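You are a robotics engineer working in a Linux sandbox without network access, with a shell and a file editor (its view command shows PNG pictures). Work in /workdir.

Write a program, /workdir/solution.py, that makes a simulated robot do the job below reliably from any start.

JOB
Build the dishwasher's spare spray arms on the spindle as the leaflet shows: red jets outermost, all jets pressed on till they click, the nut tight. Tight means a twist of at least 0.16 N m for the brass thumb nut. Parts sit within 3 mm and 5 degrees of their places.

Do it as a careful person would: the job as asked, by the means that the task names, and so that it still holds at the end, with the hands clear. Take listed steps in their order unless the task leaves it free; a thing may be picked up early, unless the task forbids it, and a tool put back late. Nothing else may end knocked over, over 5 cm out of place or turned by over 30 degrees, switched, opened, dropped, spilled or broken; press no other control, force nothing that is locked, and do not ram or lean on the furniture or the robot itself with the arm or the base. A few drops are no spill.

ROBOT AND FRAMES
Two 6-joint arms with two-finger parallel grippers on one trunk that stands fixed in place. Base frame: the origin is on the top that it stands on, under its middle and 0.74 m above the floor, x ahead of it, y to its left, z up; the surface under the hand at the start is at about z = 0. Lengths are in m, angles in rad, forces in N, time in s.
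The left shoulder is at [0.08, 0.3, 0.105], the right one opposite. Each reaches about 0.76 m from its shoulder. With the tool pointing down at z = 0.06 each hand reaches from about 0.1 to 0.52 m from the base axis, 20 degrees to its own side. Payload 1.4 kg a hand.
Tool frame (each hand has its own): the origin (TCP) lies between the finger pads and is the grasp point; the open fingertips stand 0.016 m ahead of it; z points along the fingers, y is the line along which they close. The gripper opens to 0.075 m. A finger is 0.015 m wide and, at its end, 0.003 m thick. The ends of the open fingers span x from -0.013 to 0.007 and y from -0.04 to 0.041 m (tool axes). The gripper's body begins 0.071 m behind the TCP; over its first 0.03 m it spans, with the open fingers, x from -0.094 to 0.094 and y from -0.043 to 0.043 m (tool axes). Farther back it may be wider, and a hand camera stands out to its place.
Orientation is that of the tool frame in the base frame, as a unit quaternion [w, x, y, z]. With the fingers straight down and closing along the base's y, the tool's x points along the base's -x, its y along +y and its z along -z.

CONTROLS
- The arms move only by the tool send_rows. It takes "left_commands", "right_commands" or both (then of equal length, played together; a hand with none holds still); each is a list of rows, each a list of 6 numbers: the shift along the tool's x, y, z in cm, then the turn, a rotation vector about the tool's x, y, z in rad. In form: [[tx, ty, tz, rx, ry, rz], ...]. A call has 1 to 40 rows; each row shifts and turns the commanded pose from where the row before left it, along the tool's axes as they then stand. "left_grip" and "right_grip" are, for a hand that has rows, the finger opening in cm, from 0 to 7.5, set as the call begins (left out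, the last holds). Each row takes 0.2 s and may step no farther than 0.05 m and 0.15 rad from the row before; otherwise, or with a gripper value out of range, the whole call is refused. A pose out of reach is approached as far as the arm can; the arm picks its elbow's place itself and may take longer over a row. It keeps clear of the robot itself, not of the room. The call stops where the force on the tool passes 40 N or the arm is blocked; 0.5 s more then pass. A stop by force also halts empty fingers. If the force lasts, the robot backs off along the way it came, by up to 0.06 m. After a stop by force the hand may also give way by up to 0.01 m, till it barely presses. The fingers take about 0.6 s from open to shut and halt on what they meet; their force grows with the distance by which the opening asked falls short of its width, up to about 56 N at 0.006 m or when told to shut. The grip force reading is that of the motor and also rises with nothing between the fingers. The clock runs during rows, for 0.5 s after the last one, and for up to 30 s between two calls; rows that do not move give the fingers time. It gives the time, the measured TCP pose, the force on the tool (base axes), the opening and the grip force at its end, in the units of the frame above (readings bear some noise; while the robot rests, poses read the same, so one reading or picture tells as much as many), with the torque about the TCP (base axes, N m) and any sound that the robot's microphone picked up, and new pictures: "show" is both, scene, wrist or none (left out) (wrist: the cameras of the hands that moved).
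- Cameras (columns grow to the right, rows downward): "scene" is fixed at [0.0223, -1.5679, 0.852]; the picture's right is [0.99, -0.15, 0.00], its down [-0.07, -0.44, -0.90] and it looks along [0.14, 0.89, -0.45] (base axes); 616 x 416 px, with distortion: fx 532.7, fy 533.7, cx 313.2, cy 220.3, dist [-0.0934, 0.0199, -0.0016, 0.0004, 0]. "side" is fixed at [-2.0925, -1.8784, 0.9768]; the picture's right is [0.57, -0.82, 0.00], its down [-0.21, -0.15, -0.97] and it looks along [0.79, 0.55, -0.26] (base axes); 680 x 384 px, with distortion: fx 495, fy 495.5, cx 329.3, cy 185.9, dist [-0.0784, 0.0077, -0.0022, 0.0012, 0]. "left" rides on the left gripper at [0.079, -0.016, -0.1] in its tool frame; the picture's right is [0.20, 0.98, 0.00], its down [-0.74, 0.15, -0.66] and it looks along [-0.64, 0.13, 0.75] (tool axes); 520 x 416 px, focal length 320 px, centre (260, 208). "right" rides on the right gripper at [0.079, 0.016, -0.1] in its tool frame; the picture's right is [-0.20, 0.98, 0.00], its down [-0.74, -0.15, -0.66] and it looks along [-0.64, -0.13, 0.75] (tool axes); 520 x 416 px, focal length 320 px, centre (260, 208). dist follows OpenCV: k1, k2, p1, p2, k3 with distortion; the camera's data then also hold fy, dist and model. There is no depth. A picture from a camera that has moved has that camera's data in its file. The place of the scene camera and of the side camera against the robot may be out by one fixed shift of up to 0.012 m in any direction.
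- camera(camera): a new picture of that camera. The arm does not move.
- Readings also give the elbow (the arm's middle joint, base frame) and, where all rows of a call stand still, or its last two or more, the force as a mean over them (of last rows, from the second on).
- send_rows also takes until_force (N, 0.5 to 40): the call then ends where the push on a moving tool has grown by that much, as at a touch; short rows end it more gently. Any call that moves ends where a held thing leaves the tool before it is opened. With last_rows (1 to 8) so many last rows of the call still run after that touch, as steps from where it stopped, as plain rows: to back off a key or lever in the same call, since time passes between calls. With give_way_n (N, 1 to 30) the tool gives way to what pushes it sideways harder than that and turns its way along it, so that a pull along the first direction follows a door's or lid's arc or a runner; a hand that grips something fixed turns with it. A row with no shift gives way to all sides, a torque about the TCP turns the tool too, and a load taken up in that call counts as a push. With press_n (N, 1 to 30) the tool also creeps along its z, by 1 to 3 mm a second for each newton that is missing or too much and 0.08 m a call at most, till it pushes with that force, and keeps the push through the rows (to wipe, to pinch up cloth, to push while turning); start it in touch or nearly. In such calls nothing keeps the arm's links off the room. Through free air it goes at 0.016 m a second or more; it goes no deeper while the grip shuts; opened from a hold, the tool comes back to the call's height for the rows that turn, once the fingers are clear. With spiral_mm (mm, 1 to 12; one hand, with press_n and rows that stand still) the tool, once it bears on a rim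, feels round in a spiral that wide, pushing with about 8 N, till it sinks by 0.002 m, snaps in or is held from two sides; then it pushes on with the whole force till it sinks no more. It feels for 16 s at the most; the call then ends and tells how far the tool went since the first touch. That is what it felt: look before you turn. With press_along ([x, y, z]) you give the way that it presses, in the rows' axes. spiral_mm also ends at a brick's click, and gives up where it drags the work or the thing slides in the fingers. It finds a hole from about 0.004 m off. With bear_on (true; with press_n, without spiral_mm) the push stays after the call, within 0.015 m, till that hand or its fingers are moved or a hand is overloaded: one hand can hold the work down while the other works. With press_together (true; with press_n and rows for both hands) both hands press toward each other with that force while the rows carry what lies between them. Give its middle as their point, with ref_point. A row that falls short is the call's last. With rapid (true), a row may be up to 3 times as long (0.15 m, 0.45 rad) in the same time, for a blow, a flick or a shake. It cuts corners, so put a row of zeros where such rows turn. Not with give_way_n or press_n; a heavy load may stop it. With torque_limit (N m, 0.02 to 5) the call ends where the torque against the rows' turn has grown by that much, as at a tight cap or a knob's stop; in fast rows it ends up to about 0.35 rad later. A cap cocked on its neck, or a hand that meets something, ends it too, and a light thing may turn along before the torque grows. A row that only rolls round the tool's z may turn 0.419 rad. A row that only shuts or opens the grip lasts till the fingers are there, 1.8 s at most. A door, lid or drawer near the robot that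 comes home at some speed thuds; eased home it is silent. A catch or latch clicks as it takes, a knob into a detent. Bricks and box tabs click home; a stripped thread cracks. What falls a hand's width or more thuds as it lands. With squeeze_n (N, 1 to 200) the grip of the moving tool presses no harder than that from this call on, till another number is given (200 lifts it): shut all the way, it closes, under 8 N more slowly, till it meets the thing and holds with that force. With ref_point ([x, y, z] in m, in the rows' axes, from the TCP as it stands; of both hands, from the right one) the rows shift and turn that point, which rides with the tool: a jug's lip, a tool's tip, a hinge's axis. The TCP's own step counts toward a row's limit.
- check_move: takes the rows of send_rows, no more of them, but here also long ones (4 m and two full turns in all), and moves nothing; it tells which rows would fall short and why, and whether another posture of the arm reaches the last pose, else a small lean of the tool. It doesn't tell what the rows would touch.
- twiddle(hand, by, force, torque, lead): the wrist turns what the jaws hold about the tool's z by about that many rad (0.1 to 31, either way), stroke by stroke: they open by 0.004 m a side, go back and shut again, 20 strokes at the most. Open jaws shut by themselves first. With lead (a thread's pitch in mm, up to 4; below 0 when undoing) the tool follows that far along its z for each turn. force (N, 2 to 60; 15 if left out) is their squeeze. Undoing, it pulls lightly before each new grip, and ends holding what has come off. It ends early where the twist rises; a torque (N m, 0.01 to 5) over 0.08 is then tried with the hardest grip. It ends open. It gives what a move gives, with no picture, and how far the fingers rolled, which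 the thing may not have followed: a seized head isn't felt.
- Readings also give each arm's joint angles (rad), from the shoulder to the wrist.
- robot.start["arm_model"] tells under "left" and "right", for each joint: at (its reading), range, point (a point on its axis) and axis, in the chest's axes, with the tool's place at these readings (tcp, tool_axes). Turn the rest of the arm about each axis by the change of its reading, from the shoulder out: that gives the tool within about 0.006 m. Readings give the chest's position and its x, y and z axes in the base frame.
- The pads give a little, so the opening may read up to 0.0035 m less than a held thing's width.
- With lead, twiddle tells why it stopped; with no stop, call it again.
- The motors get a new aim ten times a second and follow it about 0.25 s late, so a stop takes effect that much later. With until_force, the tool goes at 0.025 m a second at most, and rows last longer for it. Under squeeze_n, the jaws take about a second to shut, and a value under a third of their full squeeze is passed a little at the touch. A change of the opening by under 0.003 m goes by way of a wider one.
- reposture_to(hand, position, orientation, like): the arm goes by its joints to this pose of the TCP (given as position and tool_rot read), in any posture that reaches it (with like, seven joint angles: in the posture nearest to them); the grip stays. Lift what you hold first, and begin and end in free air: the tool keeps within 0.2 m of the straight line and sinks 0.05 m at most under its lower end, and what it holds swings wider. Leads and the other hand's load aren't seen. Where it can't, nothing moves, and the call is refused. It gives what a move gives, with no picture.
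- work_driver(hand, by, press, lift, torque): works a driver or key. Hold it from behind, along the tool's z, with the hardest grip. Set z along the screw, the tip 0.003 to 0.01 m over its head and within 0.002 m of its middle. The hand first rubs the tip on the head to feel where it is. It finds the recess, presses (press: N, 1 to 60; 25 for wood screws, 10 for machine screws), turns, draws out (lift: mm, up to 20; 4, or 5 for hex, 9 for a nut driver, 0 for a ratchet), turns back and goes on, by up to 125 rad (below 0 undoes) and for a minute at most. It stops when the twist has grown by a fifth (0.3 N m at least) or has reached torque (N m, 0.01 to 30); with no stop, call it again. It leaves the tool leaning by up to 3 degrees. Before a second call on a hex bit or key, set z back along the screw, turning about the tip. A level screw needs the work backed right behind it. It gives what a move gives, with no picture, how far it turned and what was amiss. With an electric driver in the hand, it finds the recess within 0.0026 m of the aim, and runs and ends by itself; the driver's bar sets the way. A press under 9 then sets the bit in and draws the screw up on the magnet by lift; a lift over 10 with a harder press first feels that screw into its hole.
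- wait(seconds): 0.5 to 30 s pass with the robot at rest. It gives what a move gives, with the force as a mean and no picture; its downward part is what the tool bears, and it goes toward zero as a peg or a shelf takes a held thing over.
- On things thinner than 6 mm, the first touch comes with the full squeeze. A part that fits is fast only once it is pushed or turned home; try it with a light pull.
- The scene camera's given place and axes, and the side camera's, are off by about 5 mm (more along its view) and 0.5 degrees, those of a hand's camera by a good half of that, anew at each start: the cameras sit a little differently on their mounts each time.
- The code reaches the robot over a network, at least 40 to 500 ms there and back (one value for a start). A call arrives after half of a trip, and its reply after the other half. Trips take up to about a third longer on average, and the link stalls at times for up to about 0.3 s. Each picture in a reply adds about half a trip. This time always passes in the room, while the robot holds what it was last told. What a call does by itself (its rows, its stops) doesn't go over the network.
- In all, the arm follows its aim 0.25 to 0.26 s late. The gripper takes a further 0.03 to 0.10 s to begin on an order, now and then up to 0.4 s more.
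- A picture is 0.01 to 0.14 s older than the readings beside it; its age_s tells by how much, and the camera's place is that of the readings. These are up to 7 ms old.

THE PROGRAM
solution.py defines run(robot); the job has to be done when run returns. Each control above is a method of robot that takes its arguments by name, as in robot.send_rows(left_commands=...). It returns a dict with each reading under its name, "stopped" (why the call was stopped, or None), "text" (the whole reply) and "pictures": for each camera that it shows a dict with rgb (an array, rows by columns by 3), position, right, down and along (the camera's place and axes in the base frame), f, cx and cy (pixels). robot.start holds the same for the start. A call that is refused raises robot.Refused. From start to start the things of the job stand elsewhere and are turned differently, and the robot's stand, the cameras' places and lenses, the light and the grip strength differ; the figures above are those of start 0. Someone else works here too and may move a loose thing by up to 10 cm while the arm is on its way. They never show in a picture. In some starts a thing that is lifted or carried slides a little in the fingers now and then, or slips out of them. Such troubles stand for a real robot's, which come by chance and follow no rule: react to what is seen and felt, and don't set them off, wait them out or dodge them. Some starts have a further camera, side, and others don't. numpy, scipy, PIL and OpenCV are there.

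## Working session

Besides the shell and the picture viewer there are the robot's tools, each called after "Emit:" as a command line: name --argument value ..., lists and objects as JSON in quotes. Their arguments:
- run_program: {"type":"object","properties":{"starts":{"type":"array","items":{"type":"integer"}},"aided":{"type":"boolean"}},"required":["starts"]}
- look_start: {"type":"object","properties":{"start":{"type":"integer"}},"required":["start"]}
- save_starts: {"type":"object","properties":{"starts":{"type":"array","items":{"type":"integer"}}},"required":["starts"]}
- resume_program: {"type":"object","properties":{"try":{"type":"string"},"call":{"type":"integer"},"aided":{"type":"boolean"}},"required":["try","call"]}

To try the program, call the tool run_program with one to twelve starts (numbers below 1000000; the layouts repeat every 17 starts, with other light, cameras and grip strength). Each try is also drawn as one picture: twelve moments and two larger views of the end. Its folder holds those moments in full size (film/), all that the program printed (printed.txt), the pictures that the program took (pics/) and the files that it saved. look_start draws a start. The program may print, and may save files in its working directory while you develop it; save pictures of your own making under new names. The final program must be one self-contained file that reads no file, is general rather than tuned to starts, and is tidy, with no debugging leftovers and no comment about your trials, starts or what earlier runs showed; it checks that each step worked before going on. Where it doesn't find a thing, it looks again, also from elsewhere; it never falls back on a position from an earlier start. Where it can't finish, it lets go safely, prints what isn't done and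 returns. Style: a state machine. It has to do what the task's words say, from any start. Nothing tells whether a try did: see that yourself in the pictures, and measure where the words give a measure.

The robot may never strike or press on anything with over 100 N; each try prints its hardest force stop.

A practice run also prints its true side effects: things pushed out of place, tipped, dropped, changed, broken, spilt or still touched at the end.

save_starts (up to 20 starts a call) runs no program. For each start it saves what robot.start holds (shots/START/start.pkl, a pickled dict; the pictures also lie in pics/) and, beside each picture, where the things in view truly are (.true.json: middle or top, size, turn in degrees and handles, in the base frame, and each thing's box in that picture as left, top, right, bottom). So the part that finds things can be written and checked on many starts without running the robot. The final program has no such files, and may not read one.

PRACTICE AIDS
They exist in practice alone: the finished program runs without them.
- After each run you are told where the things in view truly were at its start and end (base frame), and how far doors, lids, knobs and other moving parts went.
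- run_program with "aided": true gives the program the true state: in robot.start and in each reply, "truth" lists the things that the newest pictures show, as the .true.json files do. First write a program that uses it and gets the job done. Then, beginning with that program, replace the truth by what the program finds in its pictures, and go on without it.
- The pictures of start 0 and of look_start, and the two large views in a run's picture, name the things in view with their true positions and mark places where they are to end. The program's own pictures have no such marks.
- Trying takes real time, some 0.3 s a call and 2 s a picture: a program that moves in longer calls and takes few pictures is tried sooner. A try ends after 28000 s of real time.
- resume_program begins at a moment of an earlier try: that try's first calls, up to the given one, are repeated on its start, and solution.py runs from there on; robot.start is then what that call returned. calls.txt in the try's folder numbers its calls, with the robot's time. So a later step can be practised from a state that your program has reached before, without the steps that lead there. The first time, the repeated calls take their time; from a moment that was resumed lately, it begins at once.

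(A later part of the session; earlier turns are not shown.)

```bash
cd /workdir; cat src/e_bench.py
```

```text
# ---------------------------------------------------------------------------- the map of the bench

# The work place, measured from the spindle: the leaflet on its easel, the wall, and the
# stretch of bench between the neighbouring kits.
LEAFLET_FOOT, LEAFLET_HALF_WIDTH, LEAFLET_HEIGHT, LEAFLET_LEAN = 0.149, 0.213, 0.27, np.radians(29)
WALL = 0.355
OWN_STRETCH = (-0.535, 0.385)
# Their room, as blocks that are open to the back: front, right, left, height and lean of the front.
NEIGHBOURS = ((-0.18, 0.395, 9, 0.07, 0), (-0.14, 0.57, 9, 0.14, 0), (0.149, 0.51, 9, 0.27, LEAFLET_LEAN),
              (-0.3, -9, -0.56, 0.12, 0), (0.06, -9, -0.58, 0.27, LEAFLET_LEAN))
BENCH_GRID = np.array(list(product(np.arange(-0.36, 0.34, 0.02), np.arange(-0.52, 0.38, 0.02), [0.015])))
MAT_GRID = np.stack(np.meshgrid(np.arange(-125, 126), np.arange(-225, 226), 0, indexing="ij"), -1)[:, :, 0] * 0.002
PIXELS = 320                     # about the focal length: turns bearings into pixels


@dataclass(eq=False)
class Sighting:
    """The middle of a thing's top (or a point `lift` above it) in one picture."""
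    kind: Kind
    hand: Hand
    joints: np.ndarray
    bearing: np.ndarray
    quality: float
    yaw: float = 0.0
    lift: float = 0.0

    @classmethod
    def of(cls, shot, kind, pixel, quality, yaw=0.0, lift=0.0):
        return cls(kind, shot.hand, shot.joints, (pixel - shot.centre) / shot.focal, quality, yaw, lift)

    def at_height(self, z):
        place, axes = self.hand.camera(self.joints)
        ray = axes @ [*self.bearing, 1]
        return place + ray * (z - place[2]) / min(ray[2], -1e-3)


@dataclass(eq=False)
class Thing:
    """A loose part, or the spindle."""
    kind: Kind
    top: np.ndarray
    yaw: float = 0.0
    sightings: list = field(default_factory=list)
    misses: int = 0

    @property
    def foot(self):
        return self.top - self.kind.height * UP

    @property
    def middle(self):
        return self.top - self.kind.height / 2 * UP

    @property
    def attitude(self):
        """Where the part's own top points."""
        if not self.kind.fallen:
            return UP
        return level(self.yaw) if self.kind is ON_SIDE[self.kind.fallen] else -UP

    @property
    def present(self):
        return self.misses < min(2, len(self.sightings))

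    @property
    def score(self):
        return sum(sighting.quality for sighting in self.sightings)

    def seen_in(self, joints):
        return any(sighting.joints is joints for sighting in self.sightings)

    def shows_at(self, shot, pixel):
        return np.linalg.norm(shot.at_height(pixel, self.top[2]) - self.top) < 0.004

    def corners(self):
        return part_corners(self.kind, self.foot, rotation(self.yaw * UP))

    def gap(self, other):
        return np.linalg.norm(self.corners()[:, None] - other.corners(), axis=-1).min()

    def overlaps(self, other):
        least = 0.025 if self.kind is other.kind else 0.7 * (self.kind.radius + other.kind.radius)
        return np.linalg.norm((self.top - other.top)[:2]) < least


def part_corners(kind, foot, axes):
    """Points on a part's outside; `axes` has its bar's direction first and its axis last."""
    rim = kind.radius * level(np.linspace(0, 2 * np.pi, 12, endpoint=False))
    points = [rim, rim + kind.height * UP]
    if kind.is_arm:
        length = np.linspace(-kind.half_length, kind.half_length, 25)
        points.append(list(product(length, (-kind.half_width, kind.half_width), (0, kind.height))))
    return foot + np.concatenate(points) @ axes.T


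class Bench:
    """Where everything is. Each picture also refines the calibration of the hand that took it."""

    def __init__(self, hands):
        self.hands = hands
        self.things = []
        self.fingertips = {}
        self.spindle = None
        self.mat = None
        self.stack = []          # the kinds that are on the spindle, from the lowest
        self.proud = 0.0         # how far the nut still stands above its seat
        self.yaws = {}           # of the arms on the spindle
        self.jets = {}           # (arm, nipple): the kind of jet that is on it
        self.arms_seen = []      # the arms on the spindle that the last picture showed
        self.unseen = np.ones(len(BENCH_GRID))

    # -- what is known

    def axis(self, z):
        return np.array([*self.spindle.top[:2], z])

    def stack_sections(self):
        """The parts on the spindle as cylinders: radius, from, to."""
        feet = [kind.seat + self.proud * (kind is NUT) for kind in self.stack]
        return [(kind.radius, foot, foot + kind.height) for kind, foot in zip(self.stack, feet)]

    def nipple(self, arm, distance, yaw=None):
        """The top of a nipple of an arm on the spindle."""
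        return self.axis(arm.seat + arm.height) + distance * level(self.yaws[arm] if yaw is None else yaw)

    def loose(self, kind=None):
        """The loose parts, the surest first. Of two that overlap, only the surer one counts."""
        kept = []
        for thing in sorted((t for t in self.things if t.present), key=lambda t: (t.misses, -t.score)):
            if not any(thing.overlaps(other) for other in kept):
                kept.append(thing)
        return [t for t in kept if t.kind is not SPINDLE and kind in (None, t.kind)]

    def strike_off(self, thing):
        """A thing is gone from its place, and so are any doubles of it."""
        for other in self.things:
            if other.overlaps(thing) and other is not self.spindle:
                other.misses = np.inf

    def missing(self, kind):
        """How many of this kind are still to be built in."""
        return kind.count - (self.stack + list(self.jets.values())).count(kind)

    def astray(self, arm):
        """The turn that would bring an arm on the spindle to the leaflet's direction."""
        return wrap(WANTED_YAW[arm] - self.yaws[arm], np.pi)

    def foreseen(self, kind):
        """The bench as it should be when this kind's turn has come."""
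        later = copy(self)
        earlier = PARTS[:PARTS.index(kind)]
        later.things = [thing for thing in self.things if thing.kind not in earlier]
        later.stack = [k for k in earlier if not k.is_jet]
        later.yaws = {k: self.yaws[k] + self.astray(k) if k in self.yaws else WANTED_YAW[k] for k in earlier if k.is_arm}
        later.jets = {**self.jets, **{place: k for k in earlier if k.is_jet for place in JET_PLACES[k]}}
        return later

    def inside_mat(self, point):
        """How far this point lies within the mat, and the way across the nearest edge."""
        gaps = np.r_[point[:2] - self.mat[0], self.mat[1] - point[:2]]
        return gaps.min(), gaps.argmin() * np.pi / 2

    def leans(self, thing):
        """Whether a small part stands aslant, half on the mat's edge."""
        return not thing.kind.is_arm and -thing.kind.radius - 0.001 < self.inside_mat(thing.top)[0] < 0.0015

    def support(self, thing):
        """The height that a thing's foot should have where it lies, and the doubt of that."""
        if thing.kind is SPINDLE:
            return MAT, 0.0002
        if self.mat is None:
            return 0.002, 0.002
        if thing.kind.is_arm:
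            ends = [self.inside_mat(thing.top + side * thing.kind.half_length * level(thing.yaw))[0] for side in (-1, 0, 1)]
            lies_on, lies_off = ends[1] > 0.004, max(ends) < -0.02
        else:
            inside = self.inside_mat(thing.top)[0]
            lies_on, lies_off = inside > 0.003, inside < -thing.kind.radius - 0.003
        return (MAT, 0.0003) if lies_on else (0.0, 0.0003) if lies_off else (0.002, 0.0012)

    # -- taking in pictures

    def detect(self, shot, held=None, expected=None):
        """All sightings in one picture. It is left masked by what hides the bench."""
        shot.prepare()
        if held is not None:
            shot.hide(held)
        kinds, found, jets = [RING, WIDE, BUSH, THIN, NUT], [], list(find_jets(shot))
        if self.spindle is None:
            kinds.append(SPINDLE)
        else:
            found += self.sight_spindle(shot)
            self.track_arms(shot)
            self.hide_spindle(shot, 0.0)
            self.hide_arms_and_leaflet(shot)
            kinds = [kind for kind in kinds if kind not in self.stack]
        seeds = [(t.kind, t.top) for t in self.things if t.present and t.kind in kinds and shot.sees(shot.project(t.top))]
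        for kind, top, _ in round_candidates(shot, kinds):
            if not any(k is kind and np.linalg.norm(shot.project(top) - shot.project(t)) < 3 for k, t in seeds):
                seeds.append((kind, top))
        fits = [(kind, find_round(shot, kind, top, expected is not None and top is expected.top)) for kind, top in seeds]
        taken = []
        for kind, (pixel, quality, yaw) in sorted(((k, f) for k, f in fits if f), key=lambda fit: -fit[1][1]):
            if all(np.linalg.norm(pixel - other) > 10 for other in taken):
                taken.append(pixel)
                found.append(Sighting.of(shot, kind, pixel, quality, yaw))
        return found + [Sighting.of(shot, kind, pixel, 0.8) for kind, pixel in jets
                        if shot.sees(pixel) or expected is not None and expected.shows_at(shot, pixel)]

    def sight_fallen(self, shot, expected):
        """Sightings of small parts that have fallen over. A thing that doesn't lie as believed is struck off."""
        known = self.loose()
        suspects = [t for t in known if t.kind.fallen or t is expected and t.kind in ON_SIDE and not self.leans(t)]
        for kind, middle in blobs(shot, [kind for kind in ON_SIDE if len(self.loose(kind)) < self.missing(kind)]):
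            new = Thing(kind, middle + kind.height / 2 * UP)
            if not any(new.overlaps(thing) for thing in known) and not self.leans(new):
                suspects.append(new)
        found = []
        for thing in suspects:
            part, rim = thing.kind.fallen or thing.kind, circle(thing.middle, thing.kind.radius)[0]
            if thing is not expected and not shot.shows(rim).all():
                continue
            fit = find_attitude(shot, part, thing.middle, thing.attitude * (0.15 + 0.05 * min(len(thing.sightings), 5)))
            if fit is not None:
                (x, y, z), middle = fit
                kind = ON_SIDE[part] if z == 0 else UPTURNED.get(part, part) if z < 0 else part
                if kind is not thing.kind:
                    thing.misses = np.inf
                if kind.fallen:
                    top = shot.at_height(shot.project(middle), MAT + kind.height / 2) + kind.height / 2 * UP
                    found.append(Sighting.of(shot, kind, shot.project(top), 0.8, np.arctan2(y, x) * (z == 0)))
        return found

    def sight_spindle(self, shot):
        """The spindle, by its base or by the uppermost part on it."""
        sections = [*SPINDLE_SECTIONS[:2], *self.stack_sections()]
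        points, tangents = outline(shot, self.axis(0), sections + [(0.0067, sections[-1][2], SHOULDER)])
        low, high = (0.0, 0.03) if not self.stack else (sections[-1][1] + 0.004, sections[-1][2] + 1e-4)
        chosen = (points[:, 2] > low) & (points[:, 2] < high)
        anchor = self.axis(0.012 if not self.stack else high)
        fitted, quality = trace(shot, points[chosen], tangents[chosen], anchor, 0.004, 0.02)
        if quality < 0.55 or shot.steepness(anchor) < 0.4:
            return []
        return [Sighting.of(shot, SPINDLE, shot.project(fitted), quality, lift=anchor[2] - self.spindle.top[2])]

    def track_arms(self, shot):
        """The arms turn freely on the spindle, so every picture of them tells their yaw anew."""
        self.arms_seen = []
        for arm, yaw in reversed(self.yaws.items()):
            top = self.axis(arm.seat + arm.height)
            self.hide_spindle(shot, arm.seat + 0.001)
            for span in (10, 90):
                found, score = bar_yaw(shot, arm, top, yaw + np.radians(np.arange(-span, span, span / 90 + 0.2)))
                change = abs(found - yaw)
                apart = all(abs(wrap(found - other, np.pi)) > 0.3 for k, other in self.yaws.items() if k is not arm)
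                plain = score > min(0.44 + 1.2 * change, 0.6) and (span == 10 or apart)
                if change < np.radians(span - 1) and (plain or score > 0.44 and self.jets_seen(shot, arm, found) > 1):
                    self.yaws[arm] = found
                    self.arms_seen.append(arm)
                    break

    def jets_seen(self, shot, arm, yaw):
        """How many of an arm's jets show their colour where this yaw has them."""
        rings = [(kind, shot.project(circle(self.nipple(arm, distance, yaw), 0.6 * kind.radius)[0]))
                 for (owner, distance), kind in self.jets.items() if owner is arm]
        return sum(colour_masks(sample(shot.rgb, pixels))[kind].mean() > 0.7 for kind, pixels in rings)

    def hide_spindle(self, shot, above):
        """Masks the spindle and the hubs on it, from this height up."""
        for radius, low, high in [*SPINDLE_SECTIONS[1:], *self.stack_sections()]:
            if high > above:
                shot.hide(np.vstack([circle(self.axis(z), radius + 0.001, count=12)[0] for z in (max(low, above), high)]))

    def hide_arms_and_leaflet(self, shot):
        across, up = np.meshgrid(np.linspace(-1, 1, 9) * LEAFLET_HALF_WIDTH, np.linspace(0, LEAFLET_HEIGHT, 9))
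        shot.hide(self.axis(0) + np.stack([LEAFLET_FOOT + up * np.tan(LEAFLET_LEAN), across, up], -1).reshape(-1, 3))
        for arm, yaw in self.yaws.items():
            corners = product(np.linspace(-1, 1, 13) * arm.half_length, np.array([-1, 1]) * (arm.half_top + 0.005),
                              (arm.seat, arm.seat + arm.height + 0.008))
            shot.hide(self.axis(0) + np.array(list(corners)) @ rotation(yaw * UP).T)

    def note(self, sighting, gate):
        """Books a sighting with the nearest thing of its kind, or as a new thing."""
        if sighting.kind is SPINDLE and self.spindle is not None:
            self.spindle.sightings.append(sighting)
            return
        top = sighting.at_height(sighting.kind.height + 0.002)
        if self.spindle is not None:
            x, y, _ = top - self.spindle.top
            if x > WALL or not OWN_STRETCH[0] < y < OWN_STRETCH[1]:
                return
        near = [(np.linalg.norm(sighting.at_height(t.top[2]) - t.top), t) for t in self.things
                if t.kind is sighting.kind and t.misses < np.inf and not t.seen_in(sighting.joints)]
        distance, thing = min(near, key=lambda pair: pair[0], default=(np.inf, None))
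        if distance > gate:
            thing = Thing(sighting.kind, top)
            self.things.append(thing)
        thing.sightings.append(sighting)
        thing.misses = 0
        thing.top[:2] += (sighting.at_height(thing.top[2]) - thing.top)[:2] / len(thing.sightings)
        yaws = np.array([s.yaw for s in thing.sightings[-9 if thing.kind.is_arm else -1:]])
        thing.yaw = yaws[::-1][np.abs(wrap(yaws[::-1, None] - yaws, np.pi)).sum(1).argmin()]

    def observe(self, shot, held=None, expected=None):
        """Books what a picture shows, and what it should have shown but doesn't."""
        upright = self.detect(shot, held, expected)
        fallen = [] if self.mat is None else self.sight_fallen(shot, expected)
        for sighting in fallen + upright:
            top = sighting.at_height(0.015)
            if not any(f.kind.fallen is sighting.kind and np.linalg.norm(f.at_height(0.015) - top) < 0.025 for f in fallen):
                self.note(sighting, 0.003 + 0.009 * np.linalg.norm(top - shot.place) / max(shot.steepness(top), 0.3))
        for thing in self.loose():
            if shot.shows(circle(thing.top, thing.kind.radius + 0.01)[0]).all() and not thing.seen_in(shot.joints):
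                thing.misses += 1
        self.unseen[shot.shows(self.axis(0) + BENCH_GRID)] *= 0.2

    def survey(self, shots):
        """Builds the map from the first pictures. True if they show the spindle."""
        for hand in self.hands:
            self.fingertips[hand] = find_fingertips([s for s in shots if s.hand is hand])
            if self.fingertips[hand] is not None:
                self.fingertips[hand] = (self.fingertips[hand] - shots[0].centre) / shots[0].focal
        self.things, sightings = [], []
        for shot in shots:
            sightings += self.detect(shot)
            shot.forget()
        for gate, with_jets in ((0.09, False), (0.04, False), (0.02, True), (0.012, True), (0.008, True)):
            self.things = []
            for sighting in sorted(sightings, key=lambda s: -s.quality):
                if with_jets or not sighting.kind.is_jet:
                    self.note(sighting, gate)
            self.adjust(5, looseness=gate / 0.006)
        self.spindle = max((t for t in self.things if t.kind is SPINDLE), key=lambda t: t.score, default=None)
        if self.spindle is None or len(self.spindle.sightings) < 3:
            self.spindle = None
            return False
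        self.things, self.spindle.sightings = [self.spindle], []
        votes = 0
        for shot in shots:
            self.observe(shot)
            votes = votes + self.mat_votes(shot)
            shot.forget()
        self.fit_mat(votes)
        self.adjust(4)
        return True

    def mat_votes(self, shot):
        points = self.axis(MAT) + MAT_GRID
        pixels = shot.project(points)
        return (shot.sees(pixels) & (shot.steepness(points) > 0.6)) * np.where(is_mat(sample(shot.rgb, pixels)), 3, -1)

    def fit_mat(self, votes):
        """The mat's edges: going out from the spindle, where the votes for its colour end."""
        edges = []
        for profile in (votes[:, 75:-75].sum(1), votes[75:-75].sum(0)):
            middle = len(profile) // 2
            edges.append([-np.cumsum(profile[middle::-1]).argmax() - 0.5, np.cumsum(profile[middle:]).argmax() + 0.5])
        self.mat = self.spindle.top[:2] + 0.002 * np.array(edges).T

    # -- least squares over all sightings

    def hand_misfit(self, hand, error, joints, points, bearings):
        """How badly a calibration explains a hand's sightings (in pixels), its fingertips and its first pose."""
        place, axes = hand.camera(joints, error)
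        local = np.einsum("ni,nij->nj", points - place, axes)
        misfit = PIXELS * (local[:, :2] / local[:, 2:] - bearings)
        home = hand.chain.home
        priors = [error / ERROR_SPREAD, (hand.pose(home + hand.bending(home), error)[0] - hand.chain.tcp) / 0.003]
        if self.fingertips.get(hand) is not None:
            mount, turn = hand.camera_in_tool(error)
            tips = (FINGERTIPS - mount) @ turn
            priors.append(2 * PIXELS * (tips[:, :2] / tips[:, 2:] - self.fingertips[hand]).ravel())
        slopes = PIXELS * (axes[:, :, :2].swapaxes(1, 2) - local[:, :2, None] / local[:, 2:, None] * axes[:, None, :, 2])
        return misfit, np.concatenate(priors), slopes / local[:, 2:, None]

    def adjust(self, rounds, looseness=1.0):
        """Fits both hands' calibrations and all things' places to all sightings."""
        things, size = [t for t in self.things if t.sightings], len(ERROR_SPREAD)
        first = size * len(self.hands)
        for _ in range(rounds):
            normal, right = np.diag(np.r_[np.zeros(first), np.full(3 * len(things), 100.0)]), np.zeros(first + 3 * len(things))
            for i, thing in enumerate(things):
                height, doubt = self.support(thing)
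                normal[first + 3 * i + 2, first + 3 * i + 2] += doubt ** -2
                right[first + 3 * i + 2] += (height - thing.foot[2]) * doubt ** -2
            for h, hand in enumerate(self.hands):
                own = [(i, s) for i, thing in enumerate(things) for s in thing.sightings if s.hand is hand]
                data = (np.reshape([s.joints for _, s in own], (-1, 6)),
                        np.reshape([things[i].top + s.lift * UP for i, s in own], (-1, 3)),
                        np.reshape([s.bearing for _, s in own], (-1, 2)))
                misfit, priors, slopes = self.hand_misfit(hand, hand.error, *data)
                spread = looseness * np.array([0.6 if s.kind.is_jet else 1.0 for _, s in own])[:, None]
                weight = 1 / np.sqrt(spread ** 2 + 0.3 * (misfit ** 2).sum(1, keepdims=True))
                values = np.r_[(misfit * weight).ravel(), priors]
                matrix = np.zeros((len(values), len(right)))
                for j, nudge in enumerate(1e-6 * np.eye(size)):
                    other, other_priors, _ = self.hand_misfit(hand, hand.error + nudge, *data)
                    matrix[:, size * h + j] = 1e6 * (np.r_[(other * weight).ravel(), other_priors] - values)
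                for n, (i, _) in enumerate(own):
                    matrix[2 * n:2 * n + 2, first + 3 * i:first + 3 * i + 3] = slopes[n] * weight[n]
                normal += matrix.T @ matrix
                right -= matrix.T @ values
            step = np.linalg.solve(normal, right)
            for h, hand in enumerate(self.hands):
                hand.error = hand.error + step[size * h:size * (h + 1)]
            for thing, shift in zip(things, step[first:].reshape(-1, 3)):
                thing.top = thing.top + shift
```

```bash
cd /workdir; cat src/f_plan.py
```

```text
# ---------------------------------------------------------------------------- keeping clear

class Body:
    """A hand, and the part in it, as balls."""
    WRIST = np.array([(-0.105, 0, -0.165), (-0.044, 0, -0.19), (-0.044, 0, -0.24)])   # tool frame, at no roll

    def __init__(self, hand, opening, hold=None):
        x, z, thickness = polyline(FINGER, np.array([0.007, 0.007, 1])).T
        balls = [np.c_[x, side * (opening / 2 + share * thickness), z, 0 * x] for side in (-1, 1) for share in (0, 1)]
        balls.append(list(product(np.linspace(-0.082, -0.006, 6), np.linspace(-0.03, 0.03, 4), [-0.084], [0.014])))
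        camera = hand.mount[0] - 0.015 * hand.mount[1][:, 2]
        balls.append(np.insert(np.linspace([-0.01, 0, -0.12], camera, 9), 3, 0.009, axis=1))
        balls.append([(*camera, 0.021), (-0.044, 0, -0.11, 0.036), (-0.044, 0, -0.15, 0.036)])
        if hold is not None:
            balls.append(np.insert(hold.corners(), 3, 0.003, axis=1))
        balls = np.concatenate(balls)
        self.hand, self.centres, self.sizes = hand, balls[:, :3], np.r_[balls[:, 3], [0.043] * len(self.WRIST)]

    def at(self, joints):
        pieces = []
        for centres, angles in ((self.centres, joints), (self.WRIST, joints * [1, 1, 1, 1, 1, 0])):
            position, axes = self.hand.planned(angles)
            pieces.append(position[..., None, :] + centres @ axes.swapaxes(-1, -2))
        return np.concatenate(pieces, -2), self.sizes


class Obstacles:
    """All that a hand may hit, taken as solid down to the bench; so the way straight up is always free."""

    def __init__(self, bench, hand, without=None, yaws=None):
        self.prisms = []
        for thing in bench.loose():
            if thing is not without:
                self.add_part(thing.kind, thing.top, thing.yaw)
        self.add(bench.axis(0.009), 0.045)
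        self.add(bench.axis(0.029), 0.021)
        self.add(bench.axis(SPINDLE_TIP), 0.0067)
        for kind, (_, _, top) in zip(bench.stack, bench.stack_sections()):
            if kind is without:
                continue
            yaw = (yaws or bench.yaws).get(kind, 0.0)
            self.add_part(kind, bench.axis(top), yaw)
            for (arm, distance), jet in bench.jets.items():
                if arm is kind:
                    self.add(bench.nipple(arm, distance, yaw) + (jet.height - NIPPLE) * UP, jet.radius)
        self.of_the_job = len(self.prisms)
        self.add((0, 0, 0.08), 0.05)
        self.add((-0.01, 0, 0.8), 0.03)
        for other in bench.hands:
            x, y, _ = other.chain.shoulder + other.error[12:15]
            self.add((x, y, 0.012), 0.04, (0, 0.075))
            self.add((x, y, 0.16 if other is hand else 0.5), 0.05 if other is hand else 0.08)
        self.prisms = np.array(self.prisms, np.float32)
        self.origin = bench.axis(0)
        self.blocks = [(LEAFLET_FOOT, -LEAFLET_HALF_WIDTH, LEAFLET_HALF_WIDTH, LEAFLET_HEIGHT, LEAFLET_LEAN),
                       (WALL, -9, 9, 9, 0), *NEIGHBOURS]

    def add(self, top, radius, half=(0, 0)):
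        """An upright prism: all within `radius` of the line from top - half to top + half."""
        self.prisms.append((*top, radius, *half[:2]))

    def add_part(self, kind, top, yaw):
        self.add(top, kind.radius)
        if kind.is_arm:
            self.add(top - NIPPLE * UP, kind.half_width, (kind.half_length - kind.half_width / 2) * level(yaw))
            self.add(top, 0.004, kind.nipples[-1] * level(yaw))

    @staticmethod
    def outside(*gaps):
        """The distance to a corner, from the distances beyond its faces."""
        return np.sqrt(sum(np.maximum(gap, 0) ** 2 for gap in gaps)) + np.minimum(np.maximum.reduce(gaps), 0)

    def covers(self, thing):
        """Whether something taller than the loose parts stands over a thing, so that it can't be lifted."""
        nearby = copy(self)
        nearby.prisms, nearby.blocks = self.prisms[:self.of_the_job], []
        return nearby.clearance(thing.corners(), 0.006, lift=0.036) < 0

    def clearance(self, centres, sizes, floor=False, lift=0.0):
        """For each set of balls, how near they come to anything, up to 0.05 m."""
        x, y, z = np.ascontiguousarray(np.moveaxis(centres + lift * UP, -1, 0), np.float32)
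        sizes = np.float32(sizes)
        low, high = ([extreme(a + sign * (sizes + 0.05), initial=-sign * 9) for a in (x, y, z)]
                     for extreme, sign in ((np.min, -1), (np.max, 1)))
        nearest = z - MAT if floor else np.full_like(z, 9)
        for px, py, top, radius, hx, hy in self.prisms:
            if top > low[2] and low[0] < px + abs(hx) + radius and px - abs(hx) - radius < high[0] \
                    and low[1] < py + abs(hy) + radius and py - abs(hy) - radius < high[1]:
                dx, dy = x - px, y - py
                share = np.clip((dx * hx + dy * hy) / (hx * hx + hy * hy + np.float32(1e-12)), -1, 1)
                dx, dy = dx - share * hx, dy - share * hy
                nearest = np.minimum(nearest, self.outside(np.sqrt(dx * dx + dy * dy) - radius, z - top))
        x, y = x - np.float32(self.origin[0]), y - np.float32(self.origin[1])
        for front, right, left, height, lean in self.blocks:
            before = (front - x) * float(np.cos(lean)) + z * float(np.sin(lean))
            nearest = np.minimum(nearest, self.outside(before, np.maximum(right - y, y - left), z - height))
        return np.minimum((nearest - sizes).min(-1), 0.05)


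def column(body, obstacles, position, axes, seed=None):
    """Postures from a pose straight up, till the hand is well clear or can go no higher."""
    joints, room = body.hand.solve(position + np.arange(13)[:, None] * 0.01 * UP, np.broadcast_to(axes, (13, 3, 3)), seed)
    enough = (obstacles.clearance(*body.at(joints), floor=True) > 0.03)[:-1] | (room[1:] < 0.03)
    return joints[:np.append(enough, True).argmax() + 1]


def route(body, obstacles, start, end, rolls=(0.0,)):
    """Corners of a clear way between two postures, by way of raised and rolled ones. None if there is none."""
    chain = body.hand.chain

    def raised(joints):
        steps = [[0, *(amount * np.array(way)), 0, roll] for amount in (0.12, 0.25, 0.4, 0.6)
                 for way in ((-1, 0, 0), (-1, 0, 1), (-1, 0.7, 0), (0, -1, 1)) for roll in rolls]
        return [joints] + [np.clip(joints + step, chain.low + 0.05, chain.high - 0.05) for step in steps]

    def gaps(path):
        return obstacles.clearance(*body.at(path), floor=True)

    def cost(a, b, least):
        clear = gaps(polyline([a, b], 0.035))
        crowding = np.sum(np.maximum(0.03 - clear, 0) ** 2) / 0.02 ** 2
        return np.linalg.norm(b - a) + crowding if clear.min() > least else np.inf

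    lows = [min(0.006, gaps(joints) - 0.002) for joints in (start, end)]
    outs, ins = ([(cost(joints, via, least), via) for via in raised(joints)] for joints, least in zip((start, end), lows))
    best, way = np.inf, None
    pairs = [(first + second, np.linalg.norm(a - b), a, b) for first, a in outs for second, b in ins]
    for ends, length, a, b in sorted(pairs, key=lambda pair: pair[0] + pair[1]):
        if ends + length > best - 0.05 or ends == np.inf:
            break
        total = ends + cost(a, b, min(lows))
        if total < best:
            best, way = total, [start, a, b, end]
    return way


# ---------------------------------------------------------------------------- choosing grasps

GRASP_POINT = np.array([0.0, 0.0, 0.014])     # near the fingers' ends; it goes on the part's axis
TILTS = (0.0, 0.15, 0.3, 0.45, 0.6, 0.72, 0.8)
YAWS = np.radians(np.arange(0, 360, 15))
STROKE = 6                                    # of the nut, in steps of YAWS
HOVER = 0.04
MOVE_ONLY = 8                                 # the cost of a carry that leaves a fallen part lying
ROOMY, SNUG = 0.014, 0.008                    # how much wider than a part the fingers open


@dataclass(eq=False)
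class Hold:
    """How a part sits in a hand: its foot and its axes in the tool frame."""
    kind: Kind
    foot: np.ndarray
    axes: np.ndarray
    tilt: float
    by_bar: bool
    lean: float = 0.0        # of the hand to one side while it picks; the pads then tip the part likewise

    @classmethod
    def planned(cls, kind, tilt, skew=0.0, higher=0.0, outward=0.0):
        tool = tool_axes(skew, tilt)
        height = kind.grip + higher + 0.006 * abs(np.sin(tilt)) + 0.002 * np.cos(tilt)
        beyond = 0.003 * tilt * level(skew)      # slanted fingers reach past the axis, or they squeeze the part out
        return cls(kind, GRASP_POINT - (beyond + [outward, 0, height]) @ tool, tool.T, tilt, outward != 0)

    @property
    def tilt_cost(self):
        return 0.8 * self.tilt ** 2 + 4 * max(self.tilt - 0.55, 0)

    @property
    def width(self):
        return 2 * (self.kind.half_width if self.by_bar else self.kind.radius)

    def tool_pose(self, foot, yaw):
        """Where the tool has to be for the part to stand upright there."""
        axes = rotation(np.multiply.outer(yaw, UP)) @ rotation([self.lean, 0, 0]) @ self.axes.T
        return foot - axes @ self.foot, axes

    def yaw(self, axes):
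        """How the part is turned while the tool has these axes."""
        bar = axes @ self.axes[:, 0]
        return np.arctan2(bar[1], bar[0])

    def corners(self):
        return part_corners(self.kind, self.foot, self.axes)


@dataclass(eq=False)
class Goal:
    """Where a part's foot is to go, and from how far above it is lowered."""
    foot: np.ndarray
    hover: float
    yaw: float = None        # wanted of an arm
    nipple: tuple = None     # (arm, distance) for a jet
    aside: bool = False      # only put down on the mat


@dataclass(eq=False)
class Plan:
    cost: float
    hand: Hand
    thing: Thing
    goal: Goal
    hold: Hold
    opening: float
    pick_yaw: float
    place_yaw: float
    release: Hold = None     # of a fallen part: how the hand stands to let go


def goals_for(bench, kind):
    if kind.is_jet:
        return [Goal(bench.nipple(*place) - NIPPLE * UP, NIPPLE + 0.016, nipple=place)
                for place in JET_PLACES[kind] if place not in bench.jets]
    return [Goal(bench.axis(kind.seat), SPINDLE_TIP + 0.013 - kind.seat, WANTED_YAW.get(kind))]


def postures(hand, holds, foot, yaws, hover):
    """For each hold at each yaw: the joints, and a cost that is infinite where the hand can't be there and above."""
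    position, axes = (np.array(part) for part in zip(*(hold.tool_pose(foot, yaws) for hold in holds)))
    joints, costs = np.zeros(position.shape[:2] + (6,)), np.full(position.shape[:2], np.inf)
    away = position - hand.chain.shoulder
    distance = np.linalg.norm(away[..., :2], axis=-1)
    near = (distance < 0.68) & (np.abs(wrap(heading_of(axes) - np.arctan2(away[..., 1], away[..., 0]))) < 2.3)
    if near.any():
        both, room = hand.solve(np.stack([position[near], position[near] + hover * UP]), np.stack([axes[near]] * 2))
        joints[near], room = both[0], room.min(0)
        elbow, roll = both[0, :, 2], both[0, :, 5]
        strain = 0.04 * roll ** 2 + 3 * np.maximum(1.3 - elbow, 0) ** 2 + 20 * np.maximum(0.17 - distance[near], 0)
        strain += sum(3 * np.exp(-((both[..., 1:] - bad[1:]) ** 2).sum(-1) / 0.3 ** 2).max(0) for bad in hand.troublesome)
        costs[near] = np.where(room > 0.035, 0.02 / np.maximum(room, 0.035) + strain, np.inf)
    return joints, costs


def with_crowding(joints, costs, body, obstacles, lift=0.0):
    """These costs, raised where the hand comes near something and infinite where it would touch."""
    costs, reached = costs.copy(), costs < np.inf
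    clear = obstacles.clearance(*body.at(joints[reached]), lift=lift)
    costs[reached] += np.where(clear > 0.0025, (0.008 / np.maximum(clear, 0.0025)) ** 2, np.inf)
    return costs


def grasps(kind, higher=0.0):
    """The holds to choose from. An arm may also be taken askew, or by its bar."""
    ways = [(0.0, 0.0)]
    if kind.is_arm:
        ways += [(skew, 0.0) for skew in (-0.4, -0.2, 0.2, 0.4)] + [(0.0, outward) for outward in (-0.06, 0.06)]
    return [Hold.planned(kind, tilt, skew, higher * (not outward), outward) for tilt in TILTS for skew, outward in ways]


class Picks:
    """The ways in which one hand could pick one thing up."""

    def __init__(self, bench, hand, thing):
        self.bench, self.hand, self.thing = bench, hand, thing
        kind, self.yaws = thing.kind, np.r_[YAWS, YAWS + YAWS[1] / 2]
        inside, across_edge = bench.inside_mat(thing.top)
        if kind.is_arm:
            self.yaws = thing.yaw + np.array([0, np.pi])
        elif bench.leans(thing):     # closing across the edge, the pads set it nearly upright
            self.yaws = across_edge + np.pi / 2 + np.add.outer([0, np.pi], [-0.25, 0, 0.25]).ravel()
        higher = max(0.0, MAT - thing.foot[2]) if inside > -kind.radius - 0.015 else 0.0
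        self.styles = [(0.0, higher, 0.0, ROOMY), (1.0, higher, 0.0, SNUG)]     # cost, height, lean, opening
        if not kind.is_jet and kind is not RING:
            self.styles.append((1.0, 0.011 - kind.grip, 0.0, ROOMY))
        if not kind.is_arm and kind is not RING:
            self.styles += [(3.0, higher + 0.001, lean, ROOMY) for lean in (-0.17, 0.17)]
        self.known = {}

    def postures(self, higher, lean):
        if (higher, lean) not in self.known:
            holds = [replace(hold, lean=lean) for hold in grasps(self.thing.kind, higher)]
            self.known[higher, lean] = holds, *postures(self.hand, holds, self.thing.foot, self.yaws, HOVER)
        return self.known[higher, lean]

    def hidden(self, joints, obstacles):
        """Whether something stands between the thing and the camera, while the hand is above it."""
        camera = self.hand.camera(joints)[0] + HOVER * UP
        line = self.thing.top + np.linspace(0.1, 0.9, 17)[:, None] * (camera - self.thing.top)[..., None, :]
        return obstacles.clearance(line, 0.008) < 0

    def options(self, arm_yaws=None):
        """For each grasp the best way: its cost, the hold, the opening and the yaw."""
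        thing, obstacles = self.thing, Obstacles(self.bench, self.hand, self.thing, arm_yaws)
        covered = obstacles.covers(thing)
        options = []
        for extra, higher, lean, gap in self.styles:
            if lean and min(option[0] for row in options for option in row) < extra:
                break
            opening, (holds, joints, costs) = 2 * thing.kind.radius + gap, self.postures(higher, lean)
            costs = with_crowding(joints, costs, Body(self.hand, opening), obstacles) + (np.inf if covered else extra)
            costs = costs + 2 * self.hidden(joints, obstacles)
            options.append([(row.min() + hold.tilt_cost, hold, opening, self.yaws[row.argmin()])
                            for row, hold in zip(costs, holds)])
        return [min(styles, key=lambda option: option[0]) for styles in zip(*options)]


def place_options(bench, hand, holds, goal, without=None):
    """For each hold: the cost of bringing the part to a goal so, and the best yaw."""
    kind = holds[0].kind
    yaws = YAWS + (goal.yaw or 0.0)
    costs = with_crowding(*postures(hand, holds, goal.foot, yaws, goal.hover), Body(hand, 2 * kind.radius + ROOMY),
                          Obstacles(bench, hand, without), 0.0 if goal.aside else 0.008)
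    if goal.yaw is not None:
        astray = np.abs(wrap(YAWS, np.pi if kind.is_arm else 2 * np.pi))
        costs = costs + np.where(astray < 0.01, 0, np.inf if goal.aside else 3 + 2 * astray)
    costs = costs + [[(2 if goal.aside else np.inf) if hold.by_bar else 0] for hold in holds]
    if kind is NUT and not goal.aside:
        costs = np.max([np.roll(costs, step, axis=1) for step in range(STROKE + 1)], axis=0)
    return [(row.min(), yaws[row.argmin()]) for row in costs]


def carries(bench, things, goals):
    """The best plan for each thing to each goal, by one hand; its cost is infinite if there is none."""
    holds = grasps(things[0].kind)
    plans = {}
    for hand in bench.hands:
        picks = {thing: Picks(bench, hand, thing).options() for thing in things}
        for goal in goals:
            places = place_options(bench, hand, holds, goal, things[0] if len(things) == 1 else None)
            for thing in things:
                options = [Plan(first + second, hand, thing, goal, *pick, place_yaw)
                           for (first, *pick), (second, place_yaw) in zip(picks[thing], places)]
                plans[thing, goal] = min(options + [plans.get((thing, goal), options[0])], key=lambda plan: plan.cost)
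    return plans


def plan_fitting(bench, things, goals):
    """The first carry of the best pairing of things with goals."""
    plans = carries(bench, things, goals)
    count = min(len(things), len(goals))
    pairings = [[plans[pair] for pair in zip(chosen, order)]
                for chosen in combinations(things, count) for order in permutations(goals, count)]
    return min(min(pairings, key=lambda pairing: sum(min(plan.cost, 30) for plan in pairing)), key=lambda plan: plan.cost)


def free_spots(bench, kind, without=None):
    """Goals on the mat with room around them, now and when the kind's turn comes; the handiest first."""
    xs, ys = (np.arange(low + 0.025, high - 0.025, 0.025) for low, high in bench.mat.T)
    spots = np.array(list(product(xs, ys, [MAT])))
    yaw = np.pi / 2 if kind.is_arm else 0.0
    corners = part_corners(kind, spots[:, None], rotation(yaw * UP))
    room = np.min([Obstacles(state, bench.hands[0], without).clearance(corners, 0.0)
                   for state in (bench, bench.foreseen(kind))], axis=0)
    reach = np.array([np.linalg.norm((spots - hand.chain.shoulder)[:, :2], axis=1) for hand in bench.hands])
    crowded = np.maximum(0.13 - np.linalg.norm(spots - bench.axis(MAT), axis=1), 0)
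    goals = []
    for i in np.argsort(np.maximum(reach.max(0), 0.45) + np.maximum(reach.min(0), 0.36) + 2 * crowded - 5 * room):
        if room[i] > 0.015 and all(np.linalg.norm(spots[i] - goal.foot) > 0.04 for goal in goals):
            goals.append(Goal(spots[i], HOVER, yaw if kind.is_arm else None, aside=True))
    return goals


def plan_relay(bench, thing, nipple=None):
    """A carry to a spot from which a hand can take the thing on to its place, when its turn comes."""
    later = bench.foreseen(thing.kind)
    later.things = [other for other in later.things if other is not thing]
    goals = [goal for goal in goals_for(later, thing.kind) if nipple in (None, goal.nipple)]
    best = None
    for spot in free_spots(bench, thing.kind, thing)[:8]:
        first = carries(bench, [thing], [spot])[thing, spot]
        if first.cost < np.inf:
            there = Thing(thing.kind, spot.foot + thing.kind.height * UP, spot.yaw or 0.0)
            second = min(plan.cost for plan in carries(later, [there], goals).values())
            first.cost += second
            if best is None or first.cost < best.cost:
                best = first
            if second < 1.3:
                break
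    return best if best is not None and best.cost < np.inf else None


def upendings(kind):
    """Ways to handle a fallen part: their cost, and the holds for picking and for letting go. Tilting the hand
    from one side to the other gives it nearly a quarter turn; the dear ways only move it to where that can be done."""
    tumbling = np.hypot(kind.radius, kind.fallen.height / 2) - 0.0045 - kind.grip
    ways = [(cost, Hold.planned(kind, first, skew), Hold.planned(kind, second, skew, tumbling))
            for cost, first, second, skew in ((0, 0.8, -0.62, np.pi), (0.5, -0.55, 0.85, 0),
                                              (2, 0.6, -0.62, np.pi), (2, -0.4, 0.85, 0))]
    for tilt, quarters in product(TILTS, range(4)):
        hold = replace(Hold.planned(kind, tilt, quarters * np.pi / 2), by_bar=quarters % 2 * kind.half_width > 0)
        ways.append((MOVE_ONLY + hold.tilt_cost, hold, hold))
    return ways


def plan_upending(bench, thing):
    """The best next step to stand a fallen part up, or None."""
    kind, part = thing.kind, thing.kind.fallen
    (extras, picks, releases), opening = zip(*upendings(kind)), 2 * kind.radius + ROOMY
    yaws = YAWS if kind is not ON_SIDE[part] else thing.yaw + np.array([0.0] if part in UPTURNED else [0.0, np.pi])
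    tumbles = [hold for cost, hold, _ in upendings(ON_SIDE[part]) if cost < 1]
    plans = []
    for hand in bench.hands:
        obstacles = Obstacles(bench, hand, thing)

        def costs(holds, foot, angles):
            return with_crowding(*postures(hand, holds, foot, angles, HOVER), Body(hand, opening), obstacles)

        firsts = costs(picks, thing.foot, yaws) + np.array(extras)[:, None]
        if firsts.min() == np.inf or obstacles.covers(thing):
            continue
        for spot, way in product(free_spots(bench, part, thing)[:6], np.argsort(firsts.min(1))[:4]):
            seconds = costs([releases[way]], spot.foot, YAWS)[0]
            if kind is not ON_SIDE[part] or extras[way] >= MOVE_ONLY:
                seconds = seconds + np.minimum(costs(tumbles, spot.foot, YAWS).min(0), MOVE_ONLY)
            yaw = YAWS[seconds.argmin()]
            plans.append(Plan(firsts[way].min() + seconds.min(), hand, thing, replace(spot, yaw=yaw), picks[way], opening,
                              yaws[firsts[way].argmin()], yaw, releases[way]))
    return min((plan for plan in plans if plan.cost < np.inf), key=lambda plan: plan.cost, default=None)


def plan_turn(bench, arm, angle):
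    """A hand and a hold for turning an arm on the spindle between loosely closed fingers."""
    places = (np.array(arm.nipples[1:]) + arm.nipples[:-1]) / 2
    holds = [Hold.planned(arm, tilt, skew, outward=outward)
             for tilt in TILTS for skew in (0.0, np.pi) for outward in places if outward]
    yaws = bench.yaws[arm] + np.linspace(0, angle, 5)
    options = []
    for hand in bench.hands:
        costs = with_crowding(*postures(hand, holds, bench.axis(arm.seat), yaws, 0.03),
                              Body(hand, 2 * arm.half_width + ROOMY), Obstacles(bench, hand, arm))
        options += [(row.max() + hold.tilt_cost, hand, hold) for row, hold in zip(costs, holds)]
    cost, hand, hold = min(options, key=lambda option: option[0])
    return (hand, hold) if cost < np.inf else None


def plan_unblocking(bench, thing):
    """Turns of the arms on the spindle that let a hand get at a thing, or None."""
    angles = np.radians([0, 20, -20, 40, -40, 65, -65, 90])
    picks = [Picks(bench, hand, thing) for hand in bench.hands]
    best, least = None, np.inf
    for turns in sorted(product(angles, repeat=len(bench.yaws)), key=lambda t: np.abs(t).sum() + np.count_nonzero(t))[1:]:
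        effort = 2 * (np.abs(turns).sum() + np.count_nonzero(turns))
        if effort > least:
            break
        yaws = {arm: yaw + turn for (arm, yaw), turn in zip(bench.yaws.items(), turns)}
        cost = effort + min(option[0] for ways in picks for option in ways.options(yaws))
        if cost < least:
            best, least = yaws, cost
    return best


def plan_view(bench, window, points, weights, seed):
    """Of many random postures, the clear one whose picture should show the most of these points."""
    low, high = [-1.6, -0.6, 0.65, 0.6, 1.1, -1.9], [1.6, 1.2, 2.2, 1.45, 2.0, 1.9]
    joints = np.random.default_rng(seed).uniform(low, high, (1500, 6))
    options = []
    for hand in bench.hands:
        place, axes = hand.camera(joints)
        handy = np.flatnonzero((axes[:, 2, 2] < -0.55) & (place[:, 2] > 0.17) & (place[:, 2] < 0.36))
        gains = [weights @ replace(window[hand], place=place[i], axes=axes[i]).shows(points) for i in handy]
        best = handy[np.argsort(gains)[::-1][:60]]
        obstacles = Obstacles(bench, hand)
        for i in best[obstacles.clearance(*Body(hand, OPEN).at(joints[best]), floor=True) > 0.035][:10]:
            shown = np.flatnonzero(replace(window[hand], place=place[i], axes=axes[i]).shows(points))
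            lines = points[shown, None] + np.linspace(0.12, 0.8, 12)[:, None] * (place[i] - points[shown, None])
            options.append((weights[shown] @ (obstacles.clearance(lines, 0.0) > 0), hand, joints[i]))
    return max(options, key=lambda option: option[0])[1:] if options else None
```

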